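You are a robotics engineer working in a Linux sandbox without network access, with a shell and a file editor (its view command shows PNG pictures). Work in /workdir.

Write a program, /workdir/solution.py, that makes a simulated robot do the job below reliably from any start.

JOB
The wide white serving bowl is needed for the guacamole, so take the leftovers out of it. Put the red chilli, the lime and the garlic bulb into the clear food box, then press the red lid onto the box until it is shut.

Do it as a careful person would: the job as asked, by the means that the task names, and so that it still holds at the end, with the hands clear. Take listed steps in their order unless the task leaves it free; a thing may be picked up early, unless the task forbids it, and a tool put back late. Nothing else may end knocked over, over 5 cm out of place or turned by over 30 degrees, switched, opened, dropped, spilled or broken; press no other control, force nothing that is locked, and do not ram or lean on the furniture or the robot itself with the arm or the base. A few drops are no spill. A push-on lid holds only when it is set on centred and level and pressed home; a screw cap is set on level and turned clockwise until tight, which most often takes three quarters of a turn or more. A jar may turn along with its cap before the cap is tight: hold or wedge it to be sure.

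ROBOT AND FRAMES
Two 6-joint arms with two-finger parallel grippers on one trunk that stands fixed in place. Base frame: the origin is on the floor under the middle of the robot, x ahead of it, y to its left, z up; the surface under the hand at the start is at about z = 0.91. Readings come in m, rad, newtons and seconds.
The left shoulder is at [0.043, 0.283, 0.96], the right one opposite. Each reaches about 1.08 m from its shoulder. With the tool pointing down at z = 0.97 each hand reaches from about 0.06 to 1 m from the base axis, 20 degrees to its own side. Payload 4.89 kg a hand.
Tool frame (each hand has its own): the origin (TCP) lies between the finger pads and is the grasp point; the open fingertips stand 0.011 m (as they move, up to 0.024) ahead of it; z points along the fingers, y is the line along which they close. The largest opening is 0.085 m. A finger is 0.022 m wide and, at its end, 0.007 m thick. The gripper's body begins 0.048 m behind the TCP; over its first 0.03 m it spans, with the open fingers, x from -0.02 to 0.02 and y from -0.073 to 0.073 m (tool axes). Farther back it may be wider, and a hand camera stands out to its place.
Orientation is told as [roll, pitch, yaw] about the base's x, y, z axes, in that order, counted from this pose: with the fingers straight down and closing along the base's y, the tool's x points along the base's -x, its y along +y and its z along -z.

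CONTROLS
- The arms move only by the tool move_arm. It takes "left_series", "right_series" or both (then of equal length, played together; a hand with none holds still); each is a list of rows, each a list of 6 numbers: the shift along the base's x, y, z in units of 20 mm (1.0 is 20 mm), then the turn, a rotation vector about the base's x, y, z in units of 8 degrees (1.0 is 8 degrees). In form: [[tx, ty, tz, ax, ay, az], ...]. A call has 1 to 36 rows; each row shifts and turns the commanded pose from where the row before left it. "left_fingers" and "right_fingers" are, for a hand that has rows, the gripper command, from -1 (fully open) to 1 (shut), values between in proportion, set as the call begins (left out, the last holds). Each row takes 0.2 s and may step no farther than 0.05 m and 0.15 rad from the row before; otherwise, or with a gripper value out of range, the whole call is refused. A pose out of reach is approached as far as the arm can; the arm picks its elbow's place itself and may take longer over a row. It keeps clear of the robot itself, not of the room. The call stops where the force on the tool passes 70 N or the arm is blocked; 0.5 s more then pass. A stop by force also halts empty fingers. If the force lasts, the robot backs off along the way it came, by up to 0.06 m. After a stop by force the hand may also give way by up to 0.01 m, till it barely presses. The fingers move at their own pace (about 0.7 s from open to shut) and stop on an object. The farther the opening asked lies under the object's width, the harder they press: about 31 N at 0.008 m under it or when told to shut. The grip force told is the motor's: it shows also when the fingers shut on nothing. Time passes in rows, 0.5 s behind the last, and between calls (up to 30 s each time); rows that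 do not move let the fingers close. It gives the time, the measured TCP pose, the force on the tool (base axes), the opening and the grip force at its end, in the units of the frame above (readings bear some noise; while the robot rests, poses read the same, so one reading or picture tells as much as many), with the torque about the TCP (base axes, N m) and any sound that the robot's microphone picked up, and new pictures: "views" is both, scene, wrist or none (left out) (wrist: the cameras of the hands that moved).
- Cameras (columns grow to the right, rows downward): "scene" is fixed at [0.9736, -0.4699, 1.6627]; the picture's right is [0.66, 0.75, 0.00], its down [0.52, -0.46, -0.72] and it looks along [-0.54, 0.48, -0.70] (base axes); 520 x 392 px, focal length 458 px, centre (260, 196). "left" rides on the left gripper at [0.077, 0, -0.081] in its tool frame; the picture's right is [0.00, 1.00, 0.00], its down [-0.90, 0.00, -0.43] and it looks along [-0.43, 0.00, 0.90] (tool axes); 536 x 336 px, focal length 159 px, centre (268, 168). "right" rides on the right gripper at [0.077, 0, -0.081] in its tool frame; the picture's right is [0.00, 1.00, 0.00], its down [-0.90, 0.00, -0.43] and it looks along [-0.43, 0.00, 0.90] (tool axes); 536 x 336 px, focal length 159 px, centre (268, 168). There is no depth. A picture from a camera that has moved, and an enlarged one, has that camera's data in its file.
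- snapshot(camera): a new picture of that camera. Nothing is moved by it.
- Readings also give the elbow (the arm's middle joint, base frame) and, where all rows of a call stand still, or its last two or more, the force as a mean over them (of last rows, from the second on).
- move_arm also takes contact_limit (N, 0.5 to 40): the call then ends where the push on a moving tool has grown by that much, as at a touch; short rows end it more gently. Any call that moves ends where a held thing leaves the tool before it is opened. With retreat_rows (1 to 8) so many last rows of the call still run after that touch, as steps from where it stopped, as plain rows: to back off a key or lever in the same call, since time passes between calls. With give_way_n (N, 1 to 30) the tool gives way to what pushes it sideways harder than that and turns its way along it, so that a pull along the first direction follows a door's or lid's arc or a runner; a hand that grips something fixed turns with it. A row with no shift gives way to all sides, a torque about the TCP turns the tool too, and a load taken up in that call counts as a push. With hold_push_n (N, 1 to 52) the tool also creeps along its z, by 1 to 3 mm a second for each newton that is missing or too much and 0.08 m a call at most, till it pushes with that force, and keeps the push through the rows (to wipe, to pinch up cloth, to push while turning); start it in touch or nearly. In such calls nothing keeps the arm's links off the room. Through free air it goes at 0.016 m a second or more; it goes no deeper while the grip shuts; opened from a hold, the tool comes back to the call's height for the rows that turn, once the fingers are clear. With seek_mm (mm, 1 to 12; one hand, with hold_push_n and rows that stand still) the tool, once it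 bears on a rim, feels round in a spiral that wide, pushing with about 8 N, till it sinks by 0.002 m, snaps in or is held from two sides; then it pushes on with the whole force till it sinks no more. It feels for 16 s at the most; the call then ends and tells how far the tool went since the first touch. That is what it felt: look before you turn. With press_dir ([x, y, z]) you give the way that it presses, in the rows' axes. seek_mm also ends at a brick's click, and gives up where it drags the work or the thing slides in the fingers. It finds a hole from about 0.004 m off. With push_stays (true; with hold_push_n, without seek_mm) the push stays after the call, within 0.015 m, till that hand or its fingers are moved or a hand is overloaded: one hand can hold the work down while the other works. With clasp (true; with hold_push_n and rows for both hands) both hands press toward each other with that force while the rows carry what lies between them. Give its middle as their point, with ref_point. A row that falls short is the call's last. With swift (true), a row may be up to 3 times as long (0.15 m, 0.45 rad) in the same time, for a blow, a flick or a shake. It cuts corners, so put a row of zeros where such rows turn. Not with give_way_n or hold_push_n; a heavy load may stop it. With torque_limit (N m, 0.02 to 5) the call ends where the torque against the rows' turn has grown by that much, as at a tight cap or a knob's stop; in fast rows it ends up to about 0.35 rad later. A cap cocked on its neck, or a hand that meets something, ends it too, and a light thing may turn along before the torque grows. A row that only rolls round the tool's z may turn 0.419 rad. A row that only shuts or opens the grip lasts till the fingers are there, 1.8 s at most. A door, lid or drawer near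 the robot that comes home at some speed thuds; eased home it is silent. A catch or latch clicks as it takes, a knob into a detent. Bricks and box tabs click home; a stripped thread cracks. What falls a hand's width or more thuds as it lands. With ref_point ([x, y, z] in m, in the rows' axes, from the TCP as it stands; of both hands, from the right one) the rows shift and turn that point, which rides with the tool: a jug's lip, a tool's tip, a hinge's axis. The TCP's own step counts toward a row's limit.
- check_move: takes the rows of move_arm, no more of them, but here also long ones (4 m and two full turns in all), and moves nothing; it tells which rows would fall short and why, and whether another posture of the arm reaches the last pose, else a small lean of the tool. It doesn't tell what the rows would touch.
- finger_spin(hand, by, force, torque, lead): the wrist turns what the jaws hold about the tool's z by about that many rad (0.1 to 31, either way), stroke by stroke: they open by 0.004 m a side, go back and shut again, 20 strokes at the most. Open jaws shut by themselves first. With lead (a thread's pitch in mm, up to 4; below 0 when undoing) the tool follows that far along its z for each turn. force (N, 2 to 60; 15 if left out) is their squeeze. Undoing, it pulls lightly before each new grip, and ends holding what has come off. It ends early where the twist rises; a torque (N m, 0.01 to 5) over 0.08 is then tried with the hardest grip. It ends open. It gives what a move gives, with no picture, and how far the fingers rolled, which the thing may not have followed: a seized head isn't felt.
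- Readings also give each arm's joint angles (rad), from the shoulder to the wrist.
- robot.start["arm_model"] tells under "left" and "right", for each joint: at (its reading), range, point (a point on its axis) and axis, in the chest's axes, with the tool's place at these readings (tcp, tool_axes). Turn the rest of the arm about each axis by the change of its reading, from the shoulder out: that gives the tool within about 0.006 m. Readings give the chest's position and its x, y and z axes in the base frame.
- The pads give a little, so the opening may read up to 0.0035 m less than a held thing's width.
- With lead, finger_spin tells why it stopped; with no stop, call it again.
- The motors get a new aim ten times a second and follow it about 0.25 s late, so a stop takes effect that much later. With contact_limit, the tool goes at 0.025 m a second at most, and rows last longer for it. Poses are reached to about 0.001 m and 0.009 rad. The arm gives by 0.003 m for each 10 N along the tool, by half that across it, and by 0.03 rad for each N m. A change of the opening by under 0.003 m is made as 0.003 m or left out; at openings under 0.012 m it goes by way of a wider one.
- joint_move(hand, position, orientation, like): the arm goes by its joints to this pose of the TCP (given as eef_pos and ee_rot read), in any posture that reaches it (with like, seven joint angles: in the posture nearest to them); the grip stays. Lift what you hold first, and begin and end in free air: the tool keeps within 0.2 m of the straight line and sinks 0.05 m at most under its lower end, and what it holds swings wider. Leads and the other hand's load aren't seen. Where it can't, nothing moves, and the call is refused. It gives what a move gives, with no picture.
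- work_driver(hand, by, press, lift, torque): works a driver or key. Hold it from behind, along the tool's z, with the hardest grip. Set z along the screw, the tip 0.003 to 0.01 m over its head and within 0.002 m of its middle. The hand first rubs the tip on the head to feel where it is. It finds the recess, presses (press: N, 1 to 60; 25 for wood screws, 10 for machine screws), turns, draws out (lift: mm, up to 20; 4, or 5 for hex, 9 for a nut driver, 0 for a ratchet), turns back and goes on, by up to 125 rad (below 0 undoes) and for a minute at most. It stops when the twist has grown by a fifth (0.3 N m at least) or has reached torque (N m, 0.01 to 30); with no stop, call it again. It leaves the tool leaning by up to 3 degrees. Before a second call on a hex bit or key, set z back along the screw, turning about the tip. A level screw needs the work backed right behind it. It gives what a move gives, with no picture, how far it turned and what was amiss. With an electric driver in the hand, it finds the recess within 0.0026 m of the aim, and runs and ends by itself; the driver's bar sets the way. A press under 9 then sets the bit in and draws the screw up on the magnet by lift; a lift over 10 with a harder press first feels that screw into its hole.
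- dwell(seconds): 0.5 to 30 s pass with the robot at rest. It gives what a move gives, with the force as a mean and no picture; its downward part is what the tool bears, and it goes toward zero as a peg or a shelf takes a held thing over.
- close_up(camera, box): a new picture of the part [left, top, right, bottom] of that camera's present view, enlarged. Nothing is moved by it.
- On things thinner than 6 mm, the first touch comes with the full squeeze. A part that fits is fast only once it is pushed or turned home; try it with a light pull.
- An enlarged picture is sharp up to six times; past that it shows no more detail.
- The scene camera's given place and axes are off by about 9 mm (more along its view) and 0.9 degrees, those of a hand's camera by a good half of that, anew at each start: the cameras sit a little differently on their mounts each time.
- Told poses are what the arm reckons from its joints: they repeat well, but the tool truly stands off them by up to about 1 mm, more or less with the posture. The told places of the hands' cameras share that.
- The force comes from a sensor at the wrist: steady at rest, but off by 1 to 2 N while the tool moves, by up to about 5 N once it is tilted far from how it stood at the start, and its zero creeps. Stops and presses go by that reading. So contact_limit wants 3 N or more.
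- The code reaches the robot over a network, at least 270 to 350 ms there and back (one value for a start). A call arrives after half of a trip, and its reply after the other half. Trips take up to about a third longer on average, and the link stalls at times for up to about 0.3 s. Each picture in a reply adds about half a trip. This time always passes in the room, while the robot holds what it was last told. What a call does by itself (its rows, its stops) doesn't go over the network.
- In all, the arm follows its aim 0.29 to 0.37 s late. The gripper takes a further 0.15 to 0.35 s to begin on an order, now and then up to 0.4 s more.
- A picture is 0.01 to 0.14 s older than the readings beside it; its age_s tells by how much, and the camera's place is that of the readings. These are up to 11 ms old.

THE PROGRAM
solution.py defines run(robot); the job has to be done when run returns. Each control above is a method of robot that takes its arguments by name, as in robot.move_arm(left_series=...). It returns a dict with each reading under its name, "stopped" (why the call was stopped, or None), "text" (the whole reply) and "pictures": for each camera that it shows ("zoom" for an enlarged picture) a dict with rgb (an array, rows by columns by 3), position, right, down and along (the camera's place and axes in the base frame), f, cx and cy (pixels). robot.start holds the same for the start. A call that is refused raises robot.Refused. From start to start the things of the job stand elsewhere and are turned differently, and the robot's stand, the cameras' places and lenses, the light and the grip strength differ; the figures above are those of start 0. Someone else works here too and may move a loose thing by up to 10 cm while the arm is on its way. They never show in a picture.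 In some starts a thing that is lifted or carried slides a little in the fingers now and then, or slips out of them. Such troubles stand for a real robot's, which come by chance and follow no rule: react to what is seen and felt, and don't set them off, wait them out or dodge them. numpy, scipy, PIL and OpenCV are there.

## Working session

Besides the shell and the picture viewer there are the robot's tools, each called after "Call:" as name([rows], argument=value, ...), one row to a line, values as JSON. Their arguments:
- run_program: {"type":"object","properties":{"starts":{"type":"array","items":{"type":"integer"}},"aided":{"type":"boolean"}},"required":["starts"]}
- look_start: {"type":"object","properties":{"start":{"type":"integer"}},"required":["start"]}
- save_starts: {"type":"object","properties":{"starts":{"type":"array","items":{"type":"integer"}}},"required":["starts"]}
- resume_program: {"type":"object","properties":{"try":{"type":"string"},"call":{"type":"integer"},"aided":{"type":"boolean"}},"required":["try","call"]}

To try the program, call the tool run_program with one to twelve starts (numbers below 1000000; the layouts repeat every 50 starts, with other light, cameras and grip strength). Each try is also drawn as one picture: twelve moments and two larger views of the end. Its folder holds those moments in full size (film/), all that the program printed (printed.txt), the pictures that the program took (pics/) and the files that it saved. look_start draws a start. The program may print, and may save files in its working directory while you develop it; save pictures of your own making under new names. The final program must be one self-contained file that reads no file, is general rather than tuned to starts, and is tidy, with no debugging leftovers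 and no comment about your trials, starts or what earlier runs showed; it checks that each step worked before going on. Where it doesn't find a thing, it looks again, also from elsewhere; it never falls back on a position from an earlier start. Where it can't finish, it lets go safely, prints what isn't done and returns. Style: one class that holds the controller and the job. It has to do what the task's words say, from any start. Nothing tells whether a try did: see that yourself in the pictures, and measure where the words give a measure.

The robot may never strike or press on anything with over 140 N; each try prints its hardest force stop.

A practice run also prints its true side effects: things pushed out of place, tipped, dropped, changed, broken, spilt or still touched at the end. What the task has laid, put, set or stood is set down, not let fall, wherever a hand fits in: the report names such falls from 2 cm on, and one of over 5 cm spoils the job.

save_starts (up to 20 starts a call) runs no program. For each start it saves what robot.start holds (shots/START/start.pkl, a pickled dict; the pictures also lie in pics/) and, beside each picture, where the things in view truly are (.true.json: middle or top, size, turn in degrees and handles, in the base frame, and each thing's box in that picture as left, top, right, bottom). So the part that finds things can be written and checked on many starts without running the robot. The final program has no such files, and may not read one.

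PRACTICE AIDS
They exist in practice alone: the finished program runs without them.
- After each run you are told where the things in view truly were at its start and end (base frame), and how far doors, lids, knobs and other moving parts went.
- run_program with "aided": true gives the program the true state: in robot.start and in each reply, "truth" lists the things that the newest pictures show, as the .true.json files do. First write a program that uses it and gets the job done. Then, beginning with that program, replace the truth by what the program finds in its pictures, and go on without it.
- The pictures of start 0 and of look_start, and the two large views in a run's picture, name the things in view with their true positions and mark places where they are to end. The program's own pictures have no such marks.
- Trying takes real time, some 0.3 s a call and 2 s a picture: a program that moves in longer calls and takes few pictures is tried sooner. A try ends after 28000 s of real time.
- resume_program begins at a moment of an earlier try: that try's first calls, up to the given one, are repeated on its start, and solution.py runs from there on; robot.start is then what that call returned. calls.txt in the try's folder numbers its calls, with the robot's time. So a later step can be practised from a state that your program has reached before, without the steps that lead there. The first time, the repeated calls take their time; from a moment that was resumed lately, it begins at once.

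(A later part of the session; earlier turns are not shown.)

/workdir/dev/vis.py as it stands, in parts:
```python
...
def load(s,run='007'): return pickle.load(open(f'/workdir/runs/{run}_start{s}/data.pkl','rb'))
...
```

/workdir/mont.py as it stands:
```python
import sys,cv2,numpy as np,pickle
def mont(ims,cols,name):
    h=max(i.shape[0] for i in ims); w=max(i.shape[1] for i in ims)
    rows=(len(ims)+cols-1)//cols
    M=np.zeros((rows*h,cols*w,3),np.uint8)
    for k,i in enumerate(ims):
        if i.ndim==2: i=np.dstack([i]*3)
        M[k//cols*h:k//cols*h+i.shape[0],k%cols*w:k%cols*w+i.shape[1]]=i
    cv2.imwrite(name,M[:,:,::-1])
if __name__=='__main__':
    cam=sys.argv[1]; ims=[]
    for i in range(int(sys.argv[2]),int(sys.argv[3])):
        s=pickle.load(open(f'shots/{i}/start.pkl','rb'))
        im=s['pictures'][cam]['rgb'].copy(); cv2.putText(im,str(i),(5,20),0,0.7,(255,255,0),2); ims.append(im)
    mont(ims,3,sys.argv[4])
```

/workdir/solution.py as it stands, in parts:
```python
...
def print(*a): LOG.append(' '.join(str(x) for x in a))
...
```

View /workdir/v/a.png

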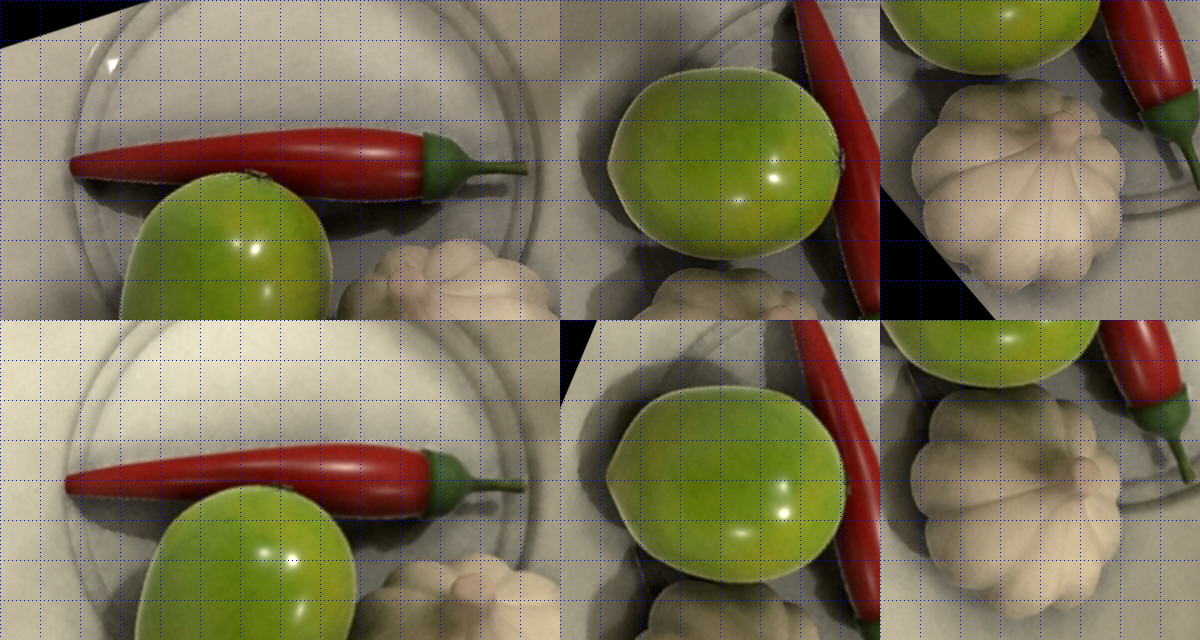

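```bash
cd /workdir; cat > main.py <<'E'
"""Moves a chilli, a lime and a garlic bulb from a bowl into a clear box and presses its lid on.

Lengths are in metres and angles in radians; places are in the robot's base frame.
"""
from itertools import combinations, product
from types import SimpleNamespace as Record

import cv2
import numpy as np
from scipy.optimize import least_squares
from scipy.spatial.transform import Rotation

UP = np.array([0.0, 0.0, 1.0])
COUNTER = 0.91
WORK_AREA = (0.30, 1.00, -0.62, 0.58)

# The robot.
SIDE = {"left": 1, "right": -1}
TOOL_DOWN = np.diag([-1.0, 1.0, -1.0])
ROW_SHIFT, ROW_TURN, MAX_ROWS = 0.02, np.radians(8), 36
ARM_SPAN, WRIST_ASIDE, WRIST_LINK, TOOL_LENGTH = 0.803, 0.134, 0.1, 0.242
MAX_OPENING = 0.085
TIP_AHEAD = ([0, 0.017, 0.034, 0.051, 0.068, 0.085], [0.0246, 0.0249, 0.0237, 0.0212, 0.0176, 0.0119])
FINGER_THICKNESS = ([0, 0.003, 0.007, 0.03, 0.046, 0.062], [0.0075, 0.0075, 0.013, 0.018, 0.031, 0.037])
CAMERA_ON_TOOL = np.array([0.077, 0.0, -0.081])

# Things with a rounded rectangle for an outline: its half length, half width and corner radius,
# the height of the thing's origin, and the (inset, height) of the edges that form its silhouette.
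SHAPES = {
    "box": Record(outline=(0.081, 0.045, 0.025), z=COUNTER + 0.058, levels=[(0, 0)]),
    "bowl": Record(outline=(0.124, 0.124, 0.124), z=COUNTER + 0.099, levels=[(0, 0)]),
    "lid": Record(outline=(0.0848, 0.0488, 0.030), z=COUNTER, levels=[(0, 0), (0, 0.013), (0.001, 0.0155), (0.003, 0.017)]),
}
# The inside of each vessel from floor to rim, as (distance outward from its outline, height).
INSIDES = {
    "box": np.array([(-0.045, 0.004), (-0.013, 0.004), (-0.0058, 0.061)]) + (0, COUNTER),
    "bowl": np.array([(-0.124, 0.0077), (-0.072, 0.0077), (-0.066, 0.01), (-0.056, 0.017), (-0.046, 0.028),
                      (-0.026, 0.053), (-0.016, 0.068), (-0.003, 0.1)]) + (0, COUNTER),
}
BOX_FLOOR, BOX_RIM, BOWL_RIM = INSIDES["box"][0, 1], INSIDES["box"][-1, 1], INSIDES["bowl"][-1, 1]
LID_PANEL, LID_GRIP, LID_RIM_WIDTH = 0.013, 0.0432, 0.012
LID_SHUT = BOX_RIM - 0.010

# Each food is a chain of balls along its axis: (place on the axis, radius). The chilli's stem is at the high end.
FOODS = {
    "chilli": np.column_stack([np.arange(-0.056, 0.061, 0.004), np.interp(
        np.arange(-0.056, 0.061, 0.004), [-0.056, -0.02, 0, 0.02, 0.038, 0.048], [0.0025, 0.0065, 0.0087, 0.009, 0.008, 0.002])]),
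    "lime": np.array([(-0.008, 0.0208), (-0.004, 0.0228), (0, 0.0235), (0.004, 0.0228), (0.008, 0.0208)]),
    "garlic bulb": np.array([(0, 0.026)]),
}
CHILLI_RED_END = 0.03
FOOD_PIXEL = 0.0007


class LeftoverPacker:
    """Controller, perception and job."""

    def __init__(self, robot):
        self.robot = robot
        self.reading = robot.start
        self.heard = ""
        self.aim = {hand: self.pose(hand) for hand in SIDE}
        chest = np.array(robot.start["chest position"])
        self.base = {hand: chest + robot.start["arm_model"][hand]["point"][0] for hand in SIDE}
        self.mount = {camera: np.zeros(6) for camera in SIDE}
        self.camera_axes = {hand: self.pose(hand)[1].T @ self.view(hand, robot.start["pictures"][hand]).axes for hand in SIDE}
        self.tone = {}
        self.things = {}
        self.foods = {}
        self.held = None

    # ------------------------------------------------------------------ geometry

    @staticmethod
    def turn(vector):
        return Rotation.from_rotvec(vector).as_matrix()

    @staticmethod
    def turn_between(start, end):
        return Rotation.from_matrix(end @ start.T).as_rotvec()

    @staticmethod
    def unit(vectors):
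        return vectors / np.maximum(np.linalg.norm(vectors, axis=-1, keepdims=True), 1e-9)

    @staticmethod
    def heading(vector):
        return np.arctan2(vector[1], vector[0])

    def attitude(self, yaw, tilt=(0, 0, 0)):
        """Tool axes: fingers down, turned by yaw, then leaned by a level rotation vector."""
        return self.turn(np.array(tilt, float)) @ self.turn(yaw * UP) @ TOOL_DOWN

    def yaw_and_tilt(self, hand, position, axes):
        """The inverse of attitude, with the yaw counted within the range of the last joint."""
        tilt = self.unit(np.cross(UP, -axes[:, 2])) * np.arccos(np.clip(-axes[2, 2], -1, 1))
        yaw = self.heading((self.turn(-tilt) @ axes @ TOOL_DOWN)[:, 0])
        middle = self.middle_yaw(hand, position)
        return middle + (yaw - middle + np.pi) % (2 * np.pi) - np.pi, tilt

    def middle_yaw(self, hand, position):
        """The direction in which the arm points when its wrist is over this place."""
        out = position - self.base[hand]
        return self.heading(out) + SIDE[hand] * np.arcsin(min(1, WRIST_ASIDE / np.hypot(out[0], out[1])))

    def reaches(self, hand, position, axes):
        wrist = position - TOOL_LENGTH * axes[:, 2]
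        middle = self.middle_yaw(hand, wrist)
        aside = np.array([-np.sin(middle), np.cos(middle), 0])
        forearm_end = wrist + SIDE[hand] * WRIST_ASIDE * aside - WRIST_LINK * self.unit(np.cross(axes[:, 2], aside))
        span = np.linalg.norm(forearm_end - self.base[hand])
        return 0.2 < span < ARM_SPAN and axes[:2, 0] @ [np.cos(middle), np.sin(middle)] < 0.85

    def leaning_pose(self, hand, point, yaw, offset=np.zeros(3)):
        """The most upright pose in reach that puts the tool point `offset` at `point`."""
        middle = self.middle_yaw(hand, point)
        for lean in np.radians(np.arange(0, 41, 4)):
            axes = self.attitude(yaw, lean * np.array([np.sin(middle), -np.cos(middle), 0]))
            if self.reaches(hand, point - axes @ offset, axes):
                break
        return point - axes @ offset, axes

    @staticmethod
    def outline(half_length, half_width, radius, spacing=0.003):
        """Points round a rounded rectangle and their outward normals."""
        points, normals = [], []
        core = np.array([half_length, half_width]) - radius
        corners = core * [(1, 1), (-1, 1), (-1, -1), (1, -1), (1, 1)]
        for k in range(4):
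            count = round(radius * np.pi / 2 / spacing)
            for angle in (k + (np.arange(count) + 0.5) / count) * np.pi / 2:
                normals.append((np.cos(angle), np.sin(angle), 0))
                points.append((*corners[k], 0))
            count = round(np.linalg.norm(corners[k + 1] - corners[k]) / spacing)
            for step in range(count):
                normals.append((-np.sin(k * np.pi / 2), np.cos(k * np.pi / 2), 0))
                points.append((*(corners[k] + (corners[k + 1] - corners[k]) * (step + 0.5) / count), 0))
        return np.array(points) + radius * np.array(normals), np.array(normals)

    def outward(self, name, points):
        """How far points lie outside a thing's outline, seen from above."""
        half_length, half_width, radius = SHAPES[name].outline
        thing = self.things[name]
        over = np.abs(((points - thing.position) @ thing.axes)[..., :2]) - (half_length - radius, half_width - radius)
        return np.linalg.norm(np.maximum(over, 0), axis=-1) + np.minimum(over.max(-1), 0) - radius

    def vessel_at(self, point):
        return next((name for name in INSIDES if name in self.things and self.outward(name, point) < -0.006), None)

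    def resting_height(self, name, point):
        """The height of a food's middle when it lies at this place."""
        radius, vessel = FOODS[name][:, 1].max(), self.vessel_at(point)
        if vessel != "bowl":
            return radius + (BOX_FLOOR if vessel else COUNTER)
        across = np.linspace(-radius, radius, 21)
        return (np.interp(self.outward("bowl", point) + across, *INSIDES["bowl"].T) + np.sqrt(np.maximum(radius ** 2 - across ** 2, 0))).max()

    @staticmethod
    def balls(name, centre, axis):
        return centre + FOODS[name][:, :1] * axis, FOODS[name][:, 1]

    @staticmethod
    def tip_ahead(opening):
        return np.interp(opening, *TIP_AHEAD)

    def hand_points(self, opening):
        """Points on the surface of the fingers, their links, the gripper's body and the camera, in the tool frame."""
        tip, points = self.tip_ahead(opening), []
        for side, x in product((-1, 1), (-1, 0, 1)):
            for back in np.arange(0, 0.063, 0.005):
                points.append((x * 0.009, side * (opening / 2 + np.interp(back, *FINGER_THICKNESS)), tip - back))
            for back, out, half in ((0, 0, 0.011), (0, 0.007, 0.011), (0.015, 0.007, 0.011), (0.03, 0.007, 0.011),
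                                    (0.042, 0.012, 0.0195), (0.056, 0.012, 0.0195)):
                points.append((x * half, side * (opening / 2 + out), tip - back))
            points += [(x * 0.01, side * 0.069, -0.07), (x * 0.037, side * 0.025, -0.08)]
            points.append(CAMERA_ON_TOOL + (x * 0.024, side * 0.024, 0.012))
        return np.array(points)

    def clearance(self, points, vessel, ignore=None):
        """Distance of points from the counter, the vessels and the foods; the work is done inside `vessel`."""
        height = points[..., 2]
        gap = height - COUNTER
        for name, profile in INSIDES.items():
            outward = self.outward(name, points)
            if name == vessel:
                along = self.unit(np.diff(profile, axis=0))
                free = ((height[..., None] - profile[:-1, 1]) * along[:, 0] - (outward[..., None] - profile[:-1, 0]) * along[:, 1]).min(-1)
            else:
                free = outward
            gap = np.minimum(gap, np.maximum(free, height - profile[-1, 1]))
        return np.minimum(gap, self.food_clearance(points, ignore))

    def food_clearance(self, points, ignore):
        gap = np.full(points.shape[:-1], np.inf)
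        for name, food in self.foods.items():
            if name != ignore:
                centres, radii = self.balls(name, food.centre, food.axis)
                for centre, radius in zip(centres[::2], radii[::2]):
                    gap = np.minimum(gap, np.linalg.norm(points - centre, axis=-1) - radius)
        return gap

    # ------------------------------------------------------------------ motion

    def pose(self, hand):
        axes = Rotation.from_euler("xyz", self.reading[hand + "_ee_rot"]).as_matrix() @ TOOL_DOWN
        return np.array(self.reading[hand + "_eef_pos"]), axes

    def opening(self, hand):
        return self.reading[hand + "_width"]

    def path(self, hand, goals, step):
        """Poses, one for each row, from the commanded pose through the goals."""
        poses = [self.aim[hand]]
        for position, axes in goals:
            start = poses[-1][0]
            yaw0, tilt0 = self.yaw_and_tilt(hand, *poses[-1])
            yaw1, tilt1 = self.yaw_and_tilt(hand, position, axes)
            angle = abs(yaw1 - yaw0) + np.linalg.norm(tilt1 - tilt0)
            count = int(max(np.linalg.norm(position - start) / step, angle / 0.14)) + 1
            for part in np.arange(1, count + 1) / count:
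                poses.append((start + part * (position - start), self.attitude(yaw0 + part * (yaw1 - yaw0), tilt0 + part * (tilt1 - tilt0))))
        return poses

    def play(self, paths, **options):
        """Runs the hands along their paths together; tells whether they came to the end."""
        length = max(len(poses) for poses in paths.values())
        paths = {hand: poses + poses[-1:] * (length - len(poses)) for hand, poses in paths.items()}
        for first in range(0, length - 1, MAX_ROWS):
            parts = {hand: poses[first:first + MAX_ROWS + 1] for hand, poses in paths.items()}
            series = {hand + "_series": [[*((b[0] - a[0]) / ROW_SHIFT).tolist(), *(self.turn_between(a[1], b[1]) / ROW_TURN).tolist()]
                                         for a, b in zip(poses, poses[1:])] for hand, poses in parts.items()}
            self.reading = self.robot.move_arm(**series, **options)
            self.heard += " ".join(line for line in self.reading["text"].splitlines() if line.startswith("heard"))
            arrived = [self.follow_aim(hand, poses) for hand, poses in parts.items()]
            if self.reading["stopped"] or not all(arrived):
                return False
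        return True

    def follow_aim(self, hand, poses):
        """Keeps track of the commanded pose, which after a stop lies as far along the path as the tool got."""
        position, axes = self.pose(hand)
        aim = poses[-1]
        if self.reading["stopped"]:
            k = min(range(len(poses) - 1), key=lambda k: np.linalg.norm(poses[k][0] + poses[k + 1][0] - 2 * position))
            way = self.unit(poses[k + 1][0] - poses[k][0])
            aim = (poses[k][0] + way * (way @ (position - poses[k][0])), poses[k + 1][1])
        near = np.linalg.norm(aim[0] - position) < 0.004 and np.linalg.norm(self.turn_between(aim[1], axes)) < 0.025
        self.aim[hand] = aim if near else (position, axes)
        return near

    def move(self, hand, *goals, step=0.04, opening=None, touch=None):
        """Moves through the goals; with `touch` it ends at a contact of that force."""
        options = {} if touch is None else {"contact_limit": touch}
        if opening is not None:
            options[hand + "_fingers"] = float(np.clip(1 - 2 * opening / MAX_OPENING, -1, 1))
        return self.play({hand: self.path(hand, goals, step)}, **options)

    def shift(self, hand, offset, **options):
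        return self.move(hand, (self.aim[hand][0] + offset, self.aim[hand][1]), **options)

    def set_fingers(self, hand, opening):
        self.move(hand, self.aim[hand], self.aim[hand], opening=opening)

    def settle(self, hand, position, axes):
        """Goes to a pose and trims away what the measured pose is off."""
        self.move(hand, (position, axes), step=0.015)
        for _ in range(3):
            now = self.pose(hand)
            if np.linalg.norm(now[0] - position) + 0.08 * np.linalg.norm(self.turn_between(now[1], axes)) < 0.0008:
                break
            self.aim[hand] = ((now[0] + position) / 2, self.turn(self.turn_between(now[1], axes) / 2) @ now[1])
            self.move(hand, (position, axes))

    def travel(self, hand, position, axes, height=BOWL_RIM + 0.045, **options):
        """Goes to a pose by a way on which the TCP keeps at least at `height`."""
        self.make_room(hand, position)
        goals = []
        if np.linalg.norm((position - self.aim[hand][0])[:2]) > 0.03 or np.linalg.norm(self.turn_between(axes, self.aim[hand][1])) > 0.3:
            for place, turned in (self.aim[hand], (position, axes)):
                raised = np.append(place[:2], max(place[2], height))
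                upright = self.reaches(hand, raised, turned)
                goals.append((raised, turned) if upright else self.leaning_pose(hand, raised, self.yaw_and_tilt(hand, place, turned)[0]))
        return self.move(hand, *goals, (position, axes), **options)

    def parking(self, hand):
        return np.array([0.42, SIDE[hand] * 0.56, COUNTER + 0.28]), self.attitude(0)

    def park(self, hand):
        position, axes = self.aim[hand]
        if np.linalg.norm(position - self.parking(hand)[0]) > 0.02:
            raised = np.append(position[:2], max(position[2], BOWL_RIM + 0.06))
            self.move(hand, self.leaning_pose(hand, raised, self.yaw_and_tilt(hand, position, axes)[0]), self.parking(hand), step=0.045)

    def make_room(self, hand, position):
        """Parks the other hand if it stands near where this one is going."""
        other = "left" if hand == "right" else "right"
        if SIDE[other] * (self.aim[other][0][1] - position[1]) < 0.45:
            self.park(other)

    def handiest(self, point, preferred):
        """The preferred hand, unless only the other one can work upright at this place."""
        upright = [hand for hand in SIDE if self.reaches(hand, point, self.attitude(self.middle_yaw(hand, point)))]
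        if preferred in upright:
            return preferred
        return upright[0] if upright else min(SIDE, key=lambda hand: np.linalg.norm(point - self.base[hand]))

    # ------------------------------------------------------------------ cameras

    def view(self, camera, picture, mount=None):
        """A picture with its camera's pose, corrected for the error of the mount."""
        mount = self.mount[camera] if mount is None else mount
        axes = Rotation.from_matrix(np.column_stack([picture["right"], picture["down"], picture["along"]])).as_matrix()
        return Record(camera=camera, rgb=picture["rgb"], f=picture["f"], centre=np.array([picture["cx"], picture["cy"]]),
                      origin=picture["position"] + axes @ mount[:3], axes=axes @ self.turn(mount[3:]))

    @staticmethod
    def project(view, points):
        local = (points - view.origin) @ view.axes
        return view.centre + view.f * local[..., :2] / np.maximum(local[..., 2:], 1e-3)

    def rays(self, view, pixels):
        flat = (pixels - view.centre) / view.f
        return self.unit(np.concatenate([flat, np.ones_like(flat[..., :1])], -1) @ view.axes.T)

    def on_plane(self, view, pixels, height):
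        rays = self.rays(view, pixels)
        return view.origin + rays * (height - view.origin[2]) / rays[..., 2:]

    @staticmethod
    def sample(image, pixels):
        pixels = (pixels - 0.5).astype(np.float32)
        return cv2.remap(image, pixels[..., 0], pixels[..., 1], cv2.INTER_LINEAR)

    @staticmethod
    def grid(area, spacing, height):
        x, y = np.meshgrid(np.arange(*area[:2], spacing), np.arange(*area[2:], spacing), indexing="ij")
        return np.stack([x, y, np.full_like(x, height)], -1)

    @staticmethod
    def colours(rgb, blur):
        """Redness, yellowness and brightness as logarithms, which shade leaves the first two of unchanged."""
        logs = np.log(cv2.GaussianBlur(rgb.astype(np.float32), (0, 0), blur) + 6)
        return logs[..., 0] - logs[..., 1], logs[..., :2].mean(-1) - logs[..., 2], logs.mean(-1)

    def snapshot(self, hand):
        return self.robot.snapshot(camera=hand)["pictures"][hand]

    def close_up(self, hand, point, radius):
        """An enlarged view of what lies within `radius` of a point."""
        whole = self.robot.start["pictures"][hand]
        size = np.array(whole["rgb"].shape[1::-1])
        position, axes = self.pose(hand)
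        camera = Record(origin=position + axes @ CAMERA_ON_TOOL, axes=axes @ self.camera_axes[hand], f=whole["f"], centre=size / 2)
        pixels = self.project(camera, point + self.outline(radius, radius, radius, 0.02)[0])
        low, high = np.clip(pixels.min(0), 0, size), np.clip(pixels.max(0), 0, size)
        half = size / 2 * np.clip(((high - low) / size).max(), 1 / 6, 1)
        middle = np.clip((low + high) / 2, half, size - half)
        if half[0] > 0.42 * size[0]:
            return self.view(hand, self.snapshot(hand))
        reply = self.robot.close_up(camera=hand, box=[*(middle - half).tolist(), *(middle + half).tolist()])
        return self.view(hand, reply["pictures"]["zoom"])

    def look_down(self, hand, point, height, yaw=None, **options):
        """Brings the hand's camera over a point, by the least turn and lean that the arm's reach allows."""
        point = np.append(point[:2], height)
        now = self.yaw_and_tilt(hand, *self.aim[hand])[0]
        middle = self.middle_yaw(hand, point)
        yaws = [np.clip(now, middle - 2.3, middle + 2.3) if yaw is None else yaw, *(middle + np.linspace(-2.3, 2.3, 11))]
        poses = [self.leaning_pose(hand, point, choice, CAMERA_ON_TOOL) for choice in yaws]
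        costs = [abs(choice - yaws[0]) + 8 * np.arccos(min(1, -axes[2, 2])) for choice, (_, axes) in zip(yaws, poses)]
        return self.travel(hand, *poses[int(np.argmin(costs))], **options)

    def counter_texture(self, view, grid):
        """The fine pattern of the bare counter, seen from straight above, and where it is to be seen."""
        rgb = self.sample(view.rgb.astype(np.float32), self.project(view, grid))
        red, yellow, bright = self.colours(rgb, 1.5)
        tone = self.tone[view.camera]
        bare = (abs(red - tone.red) < 0.09) & (abs(yellow - tone.yellow) < 0.19) & (bright > tone.bright - 0.55)
        bare = cv2.erode(bare.astype(np.float32), np.ones((7, 7)))
        grey = np.log(rgb + 6).mean(-1)
        level = cv2.GaussianBlur(grey * bare, (0, 0), 4) / (cv2.GaussianBlur(bare, (0, 0), 4) + 1e-4)
        return np.clip(cv2.GaussianBlur(grey, (0, 0), 0.8) - level, -0.08, 0.08) * bare, bare

    @staticmethod
    def match_patches(first, second, reach, half=14):
        """Rows of (cell in the first texture, matching cell in the second), to a fraction of a cell."""
        covered, edge, pairs = cv2.blur(first[1] * second[1], (2 * half + 1,) * 2), half + reach, []
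        for i, j in product(*(range(edge, size - edge, half) for size in covered.shape)):
            if covered[i, j] < 0.9:
                continue
            fit = cv2.matchTemplate(second[0][i - edge:i + edge + 1, j - edge:j + edge + 1],
                                    first[0][i - half:i + half + 1, j - half:j + half + 1], cv2.TM_CCOEFF_NORMED)
            a, b = np.unravel_index(fit.argmax(), fit.shape)
            if fit[a, b] < 0.55 or not (0 < a < 2 * reach and 0 < b < 2 * reach):
                continue
            before, after = fit[[a - 1, a], [b, b - 1]], fit[[a + 1, a], [b, b + 1]]
            bend = 2 * fit[a, b] - before - after
            if bend.min() > 0.03:
                pairs.append([(i, j), (i + a - reach, j + b - reach) + (after - before) / bend / 2])
        return np.array(pairs).reshape(-1, 2, 2)

    def calibrate(self, hand, pictures):
        """Finds how the camera sits on its mount, so that the counter's pattern coincides in all pictures."""
        x, y, _ = np.mean([picture["position"] for picture in pictures], 0)
        spacing = 0.0015
        grid = self.grid((x - 0.25, x + 0.4, y - 0.35, y + 0.35), spacing, COUNTER)
        views = [self.view(hand, picture) for picture in pictures]
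        red, yellow, bright = self.colours(np.vstack([self.sample(view.rgb, self.project(view, grid)) for view in views]), 1.5)
        beige = (bright > 3.9) & (yellow > np.percentile(yellow[bright > 3.9], 60) - 0.15) & (red < 0.4)
        self.tone[hand] = Record(red=np.median(red[beige]), yellow=np.median(yellow[beige]), bright=np.median(bright[beige]))
        for reach, scale in ((15, 0.001), (4, 0.0004), (3, 0.0003)):
            views = [self.view(hand, picture) for picture in pictures]
            textures = [self.counter_texture(view, grid) for view in views]
            links = []
            for a, b in combinations(range(len(views)), 2):
                points = grid[0, 0] + np.pad(self.match_patches(textures[a], textures[b], reach) * spacing, ((0, 0), (0, 0), (0, 1)))
                links.append((a, self.project(views[a], points[:, 0]), b, self.project(views[b], points[:, 1])))

            def misfit(mount):
                seen = [self.view(hand, picture, mount) for picture in pictures]
                gaps = [self.on_plane(seen[a], at_a, COUNTER) - self.on_plane(seen[b], at_b, COUNTER) for a, at_a, b, at_b in links]
                return np.append(np.vstack(gaps)[:, :2], 0.02 * mount)

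            for loss in ("soft_l1", "cauchy"):
                result = least_squares(misfit, self.mount[hand], loss=loss, f_scale=scale, x_scale=0.01)
                self.mount[hand] = result.x
        return len(result.fun) > 400 and np.median(abs(result.fun)) < 0.0006

    # ------------------------------------------------------------------ finding the box, the bowl and the lid

    def contrast(self, name, view):
        """An image that rises where one leaves the thing, and where that image can be trusted."""
        red, yellow, bright = self.colours(view.rgb, 0.7)
        tone = self.tone[view.camera]
        if name == "lid":
            rgb = cv2.GaussianBlur(view.rgb.astype(np.float32), (0, 0), 0.6)
            image, usable = (rgb[..., 1] - rgb[..., 0]) / (rgb.sum(-1) + 15) * 0.8, rgb.max(-1) > 0.3 * np.exp(tone.bright)
        else:
            image, usable = yellow, (bright > tone.bright - 1.1) & (red < tone.red + 0.42) & (red > tone.red - 0.25)
        return image, cv2.erode(usable.astype(np.float32), np.ones((3, 3)))

    def search(self, name, views, area, height=None):
        """The place and turn within `area` where the thing's outline best meets the edges in the views."""
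        spacing, shape = 0.003, SHAPES[name]
        points, normals = self.outline(*shape.outline)
        half = int(np.abs(points).max() * 1.15 / spacing) + 1
        height = shape.z if height is None else height
        grid = self.grid(np.array(area) + half * spacing * np.array([-1, 1, -1, 1]), spacing, height + shape.levels[-1][1] / 2)
        field, count = 0, 0
        for view in views:
            image, usable = (self.sample(layer, self.project(view, grid)) for layer in self.contrast(name, view))
            usable = cv2.erode((usable > 0.99).astype(np.float32), np.ones((3, 3)))
            slope = np.stack(np.gradient(cv2.GaussianBlur(image, (0, 0), 0.8)), -1)
            field = field + slope / np.sqrt((slope ** 2).sum(-1, keepdims=True) + 0.012 ** 2) * usable[..., None]
            count = count + usable
        field /= np.maximum(count, max(1, len(views) / 3))[..., None]
        best = Record(score=-1)
        for yaw in np.radians([0] if name == "bowl" else np.arange(0, 180, 4)):
            axes = self.turn(yaw * UP)
            kernel = np.zeros((2 * half + 1, 2 * half + 1, 2), np.float32)
            np.add.at(kernel, tuple(np.round((points @ axes.T)[:, :2].T / spacing).astype(int) + half), (normals @ axes.T)[:, :2] / len(points))
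            scores = sum(cv2.filter2D(field[..., k], -1, kernel[..., k]) for k in (0, 1))[half:-half, half:-half]
            i, j = np.unravel_index(scores.argmax(), scores.shape)
            if scores[i, j] > best.score:
                best = Record(score=scores[i, j], position=np.append(grid[i + half, j + half, :2], height), axes=axes)
        return best

    def trace_edges(self, name, view, layers, position, axes, reach):
        """Looks for the thing's edge across its expected silhouette."""
        points, normals = self.outline(*SHAPES[name].outline)
        levels = np.stack([points - inset * normals + height * UP for inset, height in SHAPES[name].levels])
        sights = self.unit(levels @ axes.T + position - view.origin)
        outward, tangent = normals @ axes.T, np.cross(UP, normals) @ axes.T
        across = np.cross(tangent, sights[0])
        across *= np.sign((across * outward).sum(-1, keepdims=True))
        model = levels[(sights * across).sum(-1).argmax(0), np.arange(len(points))]
        world = model @ axes.T + position
        pixels = self.project(view, world)
        along = self.project(view, world + 0.001 * tangent) - pixels
        normal = self.unit(along[:, ::-1] * (1, -1))
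        normal *= np.sign((normal * (self.project(view, world + 0.001 * across) - pixels)).sum(-1, keepdims=True))
        scale = np.linalg.norm(world - view.origin, axis=1) / view.f
        width = round(2 * max(1.5, 0.0007 / np.median(scale)))
        span = int(2 * max(reach / np.median(scale), 2)) + width
        steps = np.arange(-span, span + 1) / 2
        lines = pixels[:, None] + steps[:, None] * normal[:, None]
        profile = np.mean([self.sample(layers[0], lines + k * along[:, None]) for k in np.linspace(-1, 1, 5)], 0)
        usable = cv2.erode((self.sample(layers[1], lines) > 0.99).astype(np.uint8), np.ones((1, 2 * width + 1))) > 0
        usable[:, :width] = usable[:, -width:] = False
        rise = np.where(usable, cv2.filter2D(profile, -1, np.sign(np.arange(-width, width + 1.0))[None] / width), -1)
        peak = np.clip(rise.argmax(1), 1, len(steps) - 2)
        before, top, after = (rise[np.arange(len(points)), peak + k] for k in (-1, 0, 1))
        found = (top > 0.045) & (before > -1) & (after > -1)
        offset = steps[peak] + (after - before) / np.maximum(2 * top - before - after, 1e-6) / 4
        return Record(view=view, model=model[found], pixels=(pixels + offset[:, None] * normal)[found], normal=normal[found],
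                      scale=scale[found], facing=normals[found], in_sight=usable[:, span].sum())

    def fit_outline(self, name, views, start, free=(0, 1, 5), stiffness=0.02):
        """Refines a pose on the silhouette, in the `free` ones of its three shifts and three turns."""
        layers = [self.contrast(name, view) for view in views]
        free, change = list(free), np.zeros(len(free))

        def moved(values):
            full = np.zeros(6)
            full[free] = values
            return start.position + full[:3], self.turn(full[3:]) @ start.axes

        def misfit(values):
            position, axes = moved(values)
            gaps = [((edge.pixels - self.project(edge.view, edge.model @ axes.T + position)) * edge.normal).sum(-1) * edge.scale for edge in edges]
            return np.concatenate([*gaps, values * stiffness])

        for reach in (0.008, 0.005, 0.003, 0.0015):
            edges = [self.trace_edges(name, view, layer, *moved(change), reach) for view, layer in zip(views, layers)]
            result = least_squares(misfit, change, loss="cauchy", f_scale=reach / 5, x_scale=0.01)
            change = result.x
        facing = np.vstack([edge.facing for edge in edges])[abs(result.fun[:-len(free)]) < (0.002 if name == "bowl" else 0.001), :2]
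        share = len(facing) / max(1, sum(edge.in_sight for edge in edges))
        position, axes = moved(change)
        return Record(position=position, axes=axes, sure=share > 0.55 and len(facing) > 50 and np.linalg.eigvalsh(facing.T @ facing)[0] > 10)

    def measure(self, name, view, radius=0.05):
        """Updates a thing's pose if the view shows it within `radius` of where it was."""
        x, y, _ = self.things[name].position
        found = self.fit_outline(name, [view], self.search(name, [view], (x - radius, x + radius, y - radius, y + radius)))
        if found.sure:
            self.update(name, found)
        return found.sure

    def update(self, name, found):
        """Notes a new pose, with the same end ahead as before; what lies in a vessel goes with it."""
        old = self.things.get(name)
        if old is not None:
            if old.axes[:, 0] @ found.axes[:, 0] < 0:
                found.axes = found.axes @ self.turn(np.pi * UP)
            for food in self.foods.values():
                if self.vessel_at(food.centre) == name:
                    food.centre = found.position + found.axes @ old.axes.T @ (food.centre - old.position)
                    food.axis = found.axes @ old.axes.T @ food.axis
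        self.things[name] = found

    def survey(self, hands):
        """Yields views of the whole counter from one place after another."""
        for x, y in ((0.55, 0.0), (0.55, 0.27), (0.55, -0.27), (0.72, 0.2), (0.72, -0.2), (0.42, 0.15), (0.42, -0.15), (0.6, 0.48), (0.6, -0.48)):
            hand = "left" if y >= 0 else "right"
            if hand not in hands:
                hand = hands[0]
                if SIDE[hand] * y < -0.3:
                    continue
            self.look_down(hand, np.array([x, y]), COUNTER + 0.32, yaw=0)
            yield self.view(hand, self.snapshot(hand))

    def locate(self, name, hand, hands=tuple(SIDE)):
        """Measures a thing from above, looking round for it if it is not where it was; gives the view."""
        others = self.survey(hands)
        while True:
            for _ in range(2 if name in self.things else 0):
                self.look_down(hand, self.things[name].position, max(SHAPES[name].z + 0.18, BOWL_RIM + 0.13))
                view = self.close_up(hand, self.things[name].position, SHAPES[name].outline[0] + 0.02)
                if self.measure(name, view):
                    return view
                if not self.relocate(name, self.view(hand, self.snapshot(hand))):
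                    break
            if not any(self.relocate(name, view) for view in others):
                raise RuntimeError(f"the {name} was not found")

    def relocate(self, name, view):
        found = self.search(name, [view], WORK_AREA)
        found = self.fit_outline(name, [view], found) if found.score > 0.3 else Record(sure=False)
        if found.sure:
            self.update(name, found)
        return found.sure

    # ------------------------------------------------------------------ finding the foods

    def facing_view(self, view, point, radius):
        """The view redrawn as if aimed straight at a point, at a fixed scale there."""
        along = self.unit(point - view.origin)
        right = self.unit(np.cross(view.axes[:, 1], along))
        half = int(radius / FOOD_PIXEL)
        aimed = Record(camera=view.camera, origin=view.origin, axes=np.column_stack([right, np.cross(along, right), along]),
                       f=np.linalg.norm(point - view.origin) / FOOD_PIXEL, centre=np.array([half, half], float))
        pixels = np.stack(np.meshgrid(*[np.arange(2 * half) + 0.5] * 2), -1)
        aimed.rgb = self.sample(view.rgb, self.project(view, view.origin + self.rays(aimed, pixels)))
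        return aimed

    def food_blobs(self, name, view):
        """Patches that have the food's colour, and a mask of what may hide a part of them."""
        tone = self.tone[view.camera]
        red, yellow, bright = self.colours(view.rgb, 1.0)
        masks = {"chilli": red > tone.red + 0.5, "lime": (red < tone.red - 0.17) & (yellow > tone.yellow + 0.2)}
        hiding = bright < tone.bright - 1.5
        for other, mask in masks.items():
            hiding = (hiding & ~mask) if other == name else (hiding | mask)
        if name not in masks:
            return self.garlic_blobs(view, hiding | (red < tone.red - 0.2) | (bright < tone.bright - 1.0)), hiding
        mask = cv2.morphologyEx(masks[name].astype(np.uint8), cv2.MORPH_OPEN, np.ones((3, 3)))
        blobs = []
        for contour in cv2.findContours(mask, cv2.RETR_EXTERNAL, cv2.CHAIN_APPROX_NONE)[0]:
            if 0.0004 < cv2.contourArea(contour) * FOOD_PIXEL ** 2 < 0.0045:
                blobs.append(contour[:, 0])
        return blobs, hiding

    def garlic_blobs(self, view, hiding):
        """Round patches that are pinker than what surrounds them."""
        red, yellow, _ = self.colours(view.rgb, 1.5)
        usable = cv2.erode((~hiding).astype(np.float32), np.ones((7, 7)))
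        pink = cv2.GaussianBlur((red - 0.25 * yellow) * usable, (0, 0), 1.5) / (cv2.GaussianBlur(usable, (0, 0), 1.5) + 1e-4)
        radius = FOODS["garlic bulb"][0, 1] / FOOD_PIXEL
        span = np.arange(-int(1.45 * radius), int(1.45 * radius) + 1)
        distance = np.hypot(*np.meshgrid(span, span)) / radius
        means = []
        for zone, least in ((distance < 0.85, 0.5), ((distance > 1.12) & (distance < 1.45), 0.25)):
            kernel = zone / zone.sum()
            share = cv2.filter2D(usable, -1, kernel, borderType=cv2.BORDER_CONSTANT)
            means.append(np.where(share > least, cv2.filter2D(pink * usable, -1, kernel, borderType=cv2.BORDER_CONSTANT) / (share + 1e-6), np.nan))
        score = np.nan_to_num(means[0] - means[1]) * (means[0] < np.nanmedian(means[1]) + 0.16 if np.isfinite(means[1]).any() else 0)
        rows, columns = np.indices(score.shape)
        blobs = []
        while score.max() > 0.012 and len(blobs) < 4:
            i, j = np.unravel_index(score.argmax(), score.shape)
            distance = np.hypot(rows - i, columns - j) / radius
            mask = (pink > (means[0][i, j] + means[1][i, j]) / 2) & (usable > 0) & (distance < 1.4)
            mask = cv2.morphologyEx(mask.astype(np.uint8), cv2.MORPH_OPEN, cv2.getStructuringElement(cv2.MORPH_ELLIPSE, (9, 9)))
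            contours = cv2.findContours(mask, cv2.RETR_EXTERNAL, cv2.CHAIN_APPROX_NONE)[0]
            blobs += [contour[:, 0] for contour in sorted(contours, key=cv2.contourArea)[-1:]]
            score[distance < 1.2] = 0
        return blobs

    def fit_food(self, name, sights, start, expected=None):
        """Fits the food's chain of balls to rays that graze it. It is taken to rest on what is under it, or to be near `expected`."""
        chain = FOODS[name][FOODS[name][:, 0] <= CHILLI_RED_END]
        origins = np.vstack([np.broadcast_to(origin, rays.shape) for origin, rays in sights])
        rays = np.vstack([rays for _, rays in sights])

        def placed(values):
            return values[:3], self.unit(start.axis + values[3] * self.unit(np.cross(UP, start.axis)) + values[4] * UP)

        def gaps(values):
            centre, axis = placed(values)
            offsets = centre + chain[:, :1] * axis - origins[:, None]
            return (np.linalg.norm(np.cross(offsets, rays[:, None]), axis=-1) - chain[:, 1]).min(1)

        def misfit(values):
            centre, axis = placed(values)
            if expected is None:
                prior = [centre[2] - self.resting_height(name, centre), 0.015 * axis[2], 1e-4 * values[3]]
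            else:
                prior = [*(0.6 * (centre - expected.centre)), *(0.01 * (axis - expected.axis))]
            distances = gaps(values)
            return np.append(np.sign(distances) * 0.0015 * np.sqrt(np.log1p((distances / 0.0015) ** 2)), 1.2 * np.array(prior))

        values = least_squares(misfit, np.append(start.centre, [0, 0]), x_scale=[0.01, 0.01, 0.01, 0.3, 0.3], max_nfev=40).x
        centre, axis = placed(values)
        distances = abs(gaps(values))
        return Record(centre=centre, axis=axis, sights=sights, share=np.mean(distances < 0.0022), error=np.minimum(distances, 0.004).mean())

    def spot(self, name, view, point, radius, expected=None):
        """The food's pose if the view shows it within `radius` of a point, else None."""
        view = self.facing_view(view, point, radius + FOODS[name][-1].sum() + 0.02)
        blobs, hiding = self.food_blobs(name, view)
        hiding = cv2.dilate(hiding.astype(np.uint8), np.ones((11, 11))) > 0
        found = []
        for blob in blobs:
            free = blob[~hiding[blob[:, 1], blob[:, 0]]]
            if len(free) < max(70, 0.3 * len(blob)):
                continue
            rays = self.rays(view, free[np.linspace(0, len(free) - 1, 70).astype(int)] + 0.5)
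            if expected is None:
                flat = self.on_plane(view, blob + 0.5, point[2])
                flat = self.on_plane(view, blob + 0.5, self.resting_height(name, flat.mean(0)))
                axis = np.linalg.svd(flat - flat.mean(0), full_matrices=False)[2][0]
                starts = [Record(centre=flat.mean(0) + 0.01 * axis * way, axis=axis * way) for way in (1, -1)] if name == "chilli" else [Record(centre=flat.mean(0), axis=axis)]
            else:
                starts = [expected]
            found += [self.fit_food(name, [(view.origin, rays)], start, expected) for start in starts]
        found = [food for food in found if food.share > 0.6 and np.linalg.norm((food.centre - point)[:2]) < radius
                 and (expected is not None or -0.008 < food.centre[2] - self.resting_height(name, food.centre) < 0.05)]
        return min(found, key=lambda food: food.error, default=None)
E
cat > dev/t5.py <<'E'
from vis import *
import importlib.util
sp=importlib.util.spec_from_file_location('main','/workdir/main.py'); m=importlib.util.module_from_spec(sp); sp.loader.exec_module(m)
from types import SimpleNamespace as Record
np.set_printoptions(suppress=True,linewidth=200)
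for s in S:
  D=load(s); st=pickle.load(open(f'/workdir/shots/{s}/start.pkl','rb')); P=m.LeftoverPacker(Record(start=st)); T=D['box1']['truth']
  ok=[P.calibrate(h,[D[f'{k}_{h}'] for k in ['start','cal0','cal1','cal2']]) for h in m.SIDE]
  vs=[P.view(h,D[f'{k}_{h}']) for k in ['start','cal0','cal1','cal2'] for h in m.SIDE]
  o=f'{s} {all(ok)} {np.round(list(vars(P.tone["left"]).values()),2)}'
  for n,tn in (('box','food box'),('bowl','serving bowl'),('lid','lid')):
    f=P.search(n,vs,m.WORK_AREA); g=P.fit_outline(n,vs,f); P.things[n]=g
    tc=T[tn]['centre'] if tn in T else np.array(T['chilli']['centre'])-0.004
    o+=f' {n} {f.score:.2f} {g.sure} {np.round((g.position-tc)[:2]*1000,1)}'
  print(o); o='    '
  for n in m.FOODS:
    for k in ('bowl0z','bowl1z'):
      f=P.spot(n,P.view('left',D[k]),np.r_[P.things['bowl'].position[:2],0.935],0.1)
      o+=f' {n[0]} None' if f is None else f' {n[0]} {np.round((f.centre-T[n]["centre"])*1000).astype(int)} {np.degrees(P.heading(f.axis)):.0f} {f.share:.2f}'
  print(o)
E
cd dev; time python3 t5.py
```

```text
0 True [0.18 0.56 4.62] box 0.85 False [0.3 1.8] bowl 0.92 False [3.3 0.7] lid 0.86 True [1.4 1.1]
     c [-2  1 -1] -107 1.00 c [-2 -1 -1] -108 1.00 l [ 4 -3 -1] -33 0.71 l [ 3 -5 -1] -47 0.87 g [-7  0  5] -40 0.63 g None
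1 True [0.22 0.63 4.73] box 0.78 False [-1.4  1.8] bowl 0.92 False [-1.2  0.5] lid 0.87 True [0. 1.]
     c [-1  1 -1] -107 1.00 c [ 3 18 -1] 81 0.99 l [ 5 -3 -1] -31 0.73 l [ 4 -5 -1] -42 0.80 g [-7 -2  1] -42 0.74 g [-7  2  0] -42 0.70
2 True [0.15 0.55 4.72] box 0.89 False [1.  1.4] bowl 0.94 False [ 5.7 -1. ] lid 0.86 False [0.7 0.7]
     c [-1  1 -2] -109 0.97 c [-2 -1 -2] -109 0.93 l [ 5 -3 -1] -31 0.74 l [ 4 -4 -1] 141 0.74 g None g None
3 True [0.15 0.53 4.66] box 0.80 False [-1.1 -0.7] bowl 0.88 False [-2.5 -1.4] lid 0.91 False [-0.6 -0.2]
     c [-1  2 -1] -108 0.93 c [-2 -1 -2] -109 1.00 l [ 2 -6 -1] -51 0.69 l [ 4 -4 -1] -37 0.81 g [-9 -2  1] -64 0.63 g [-8  1 -1] -35 0.64
7 True [0.2  0.58 4.75] box 0.82 False [ 0.2 -0.7] bowl 0.92 False [0.9 1.4] lid 0.84 False [-0.4 -0.4]
     c [-2  2 -1] -107 1.00 c [ 3 20 -1] 81 0.99 l [ 4 -3 -1] -33 0.77 l [ 3 -3 -1] -42 0.84 g [-8 -1  5] -77 0.67 g [-7  3  2] -35 0.64
8 True [0.17 0.58 4.62] box 0.85 False [-1.2 -0.7] bowl 0.87 False [-1.5 -0.2] lid 0.85 False [-0.4 -1.1]
     c [ 2 15 -1] 80 0.96 c [ 3 19 -1] 81 0.99 l [ 5 -4 -1] -36 0.71 l [ 4 -5 -1] 140 0.79 g [-8 -2  2] -70 0.63 g [-7  1 -1] -34 0.70
9 True [0.22 0.64 4.68] box 0.93 True [ 0.5 -0.5] bowl 0.87 False [-0.1  0.6] lid 0.91 True [1.9 1.5]
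     c [-1  1 -2] -109 0.99 c [-1 -2 -2] -108 1.00 l [ 5 -3 -1] -34 0.73 l [ 5 -4 -1] -40 0.74 g [-8 -1  3] -71 0.64 g [-6  1  0] -34 0.63
10 True [0.15 0.56 4.67] box 0.91 True [-0.5 -0.6] bowl 0.96 False [-1.6 -2.1] lid 0.92 False [-0.7 -0.4]
     c [-1  1 -2] -109 1.00 c [-2 -2 -2] -109 1.00 l [ 3 -5 -1] -52 0.76 l [ 4 -4 -1] -40 0.77 g [-8 -2  0] -41 0.66 g [-7  1 -1] -33 0.63
13 True [0.16 0.56 4.74] box 0.93 True [ 0.2 -0.2] bowl 0.97 False [-1.1 -1.8] lid 0.92 True [-0.9 -0.9]
     c [-1  2 -1] -107 1.00 c [-2 -2 -2] -109 1.00 l [ 5 -3 -1] -35 0.69 l [ 4 -5 -1] -41 0.73 g [-8 -2  1] -64 0.63 g [-6  1 -1] -31 0.64
21 True [0.16 0.57 4.68] box 0.86 False [-0.1  1.1] bowl 0.90 False [-1.6  0. ] lid 0.91 True [-0.4  0.7]
     c [ 0  2 -2] -107 0.94 c [ 3 19 -1] 80 0.99 l [ 5 -3 -1] -34 0.74 l [ 5 -4 -1] -37 0.81 g [-7 -1  1] -44 0.70 g [-7  1 -1] -42 0.70
35 True [0.15 0.62 4.5 ] box 0.81 False [-0.2  1.8] bowl 0.91 False [-0.6 -1.9] lid 0.91 False [-0.4  1.6]
     c [-1  2 -1] -107 1.00 c [-2 -2 -2] -108 1.00 l [ 4 -2 -1] -35 0.77 l [ 3 -4 -1] -41 0.91 g [-8  0  1] -48 0.63 g None
40 True [0.23 0.64 4.63] box 0.91 False [-0.2 -1.3] bowl 0.94 False [ 3.1 -2.1] lid 0.91 True [ 0.5 -1.5]
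     c [-1 -1 -2] -109 0.99 c [-2 -3 -2] -108 1.00 l [ 5 -4 -1] -33 0.76 l [ 4 -5 -1] -35 0.79 g None g None
real	1m0.756s
user	1m8.967s
sys	0m1.027s
```

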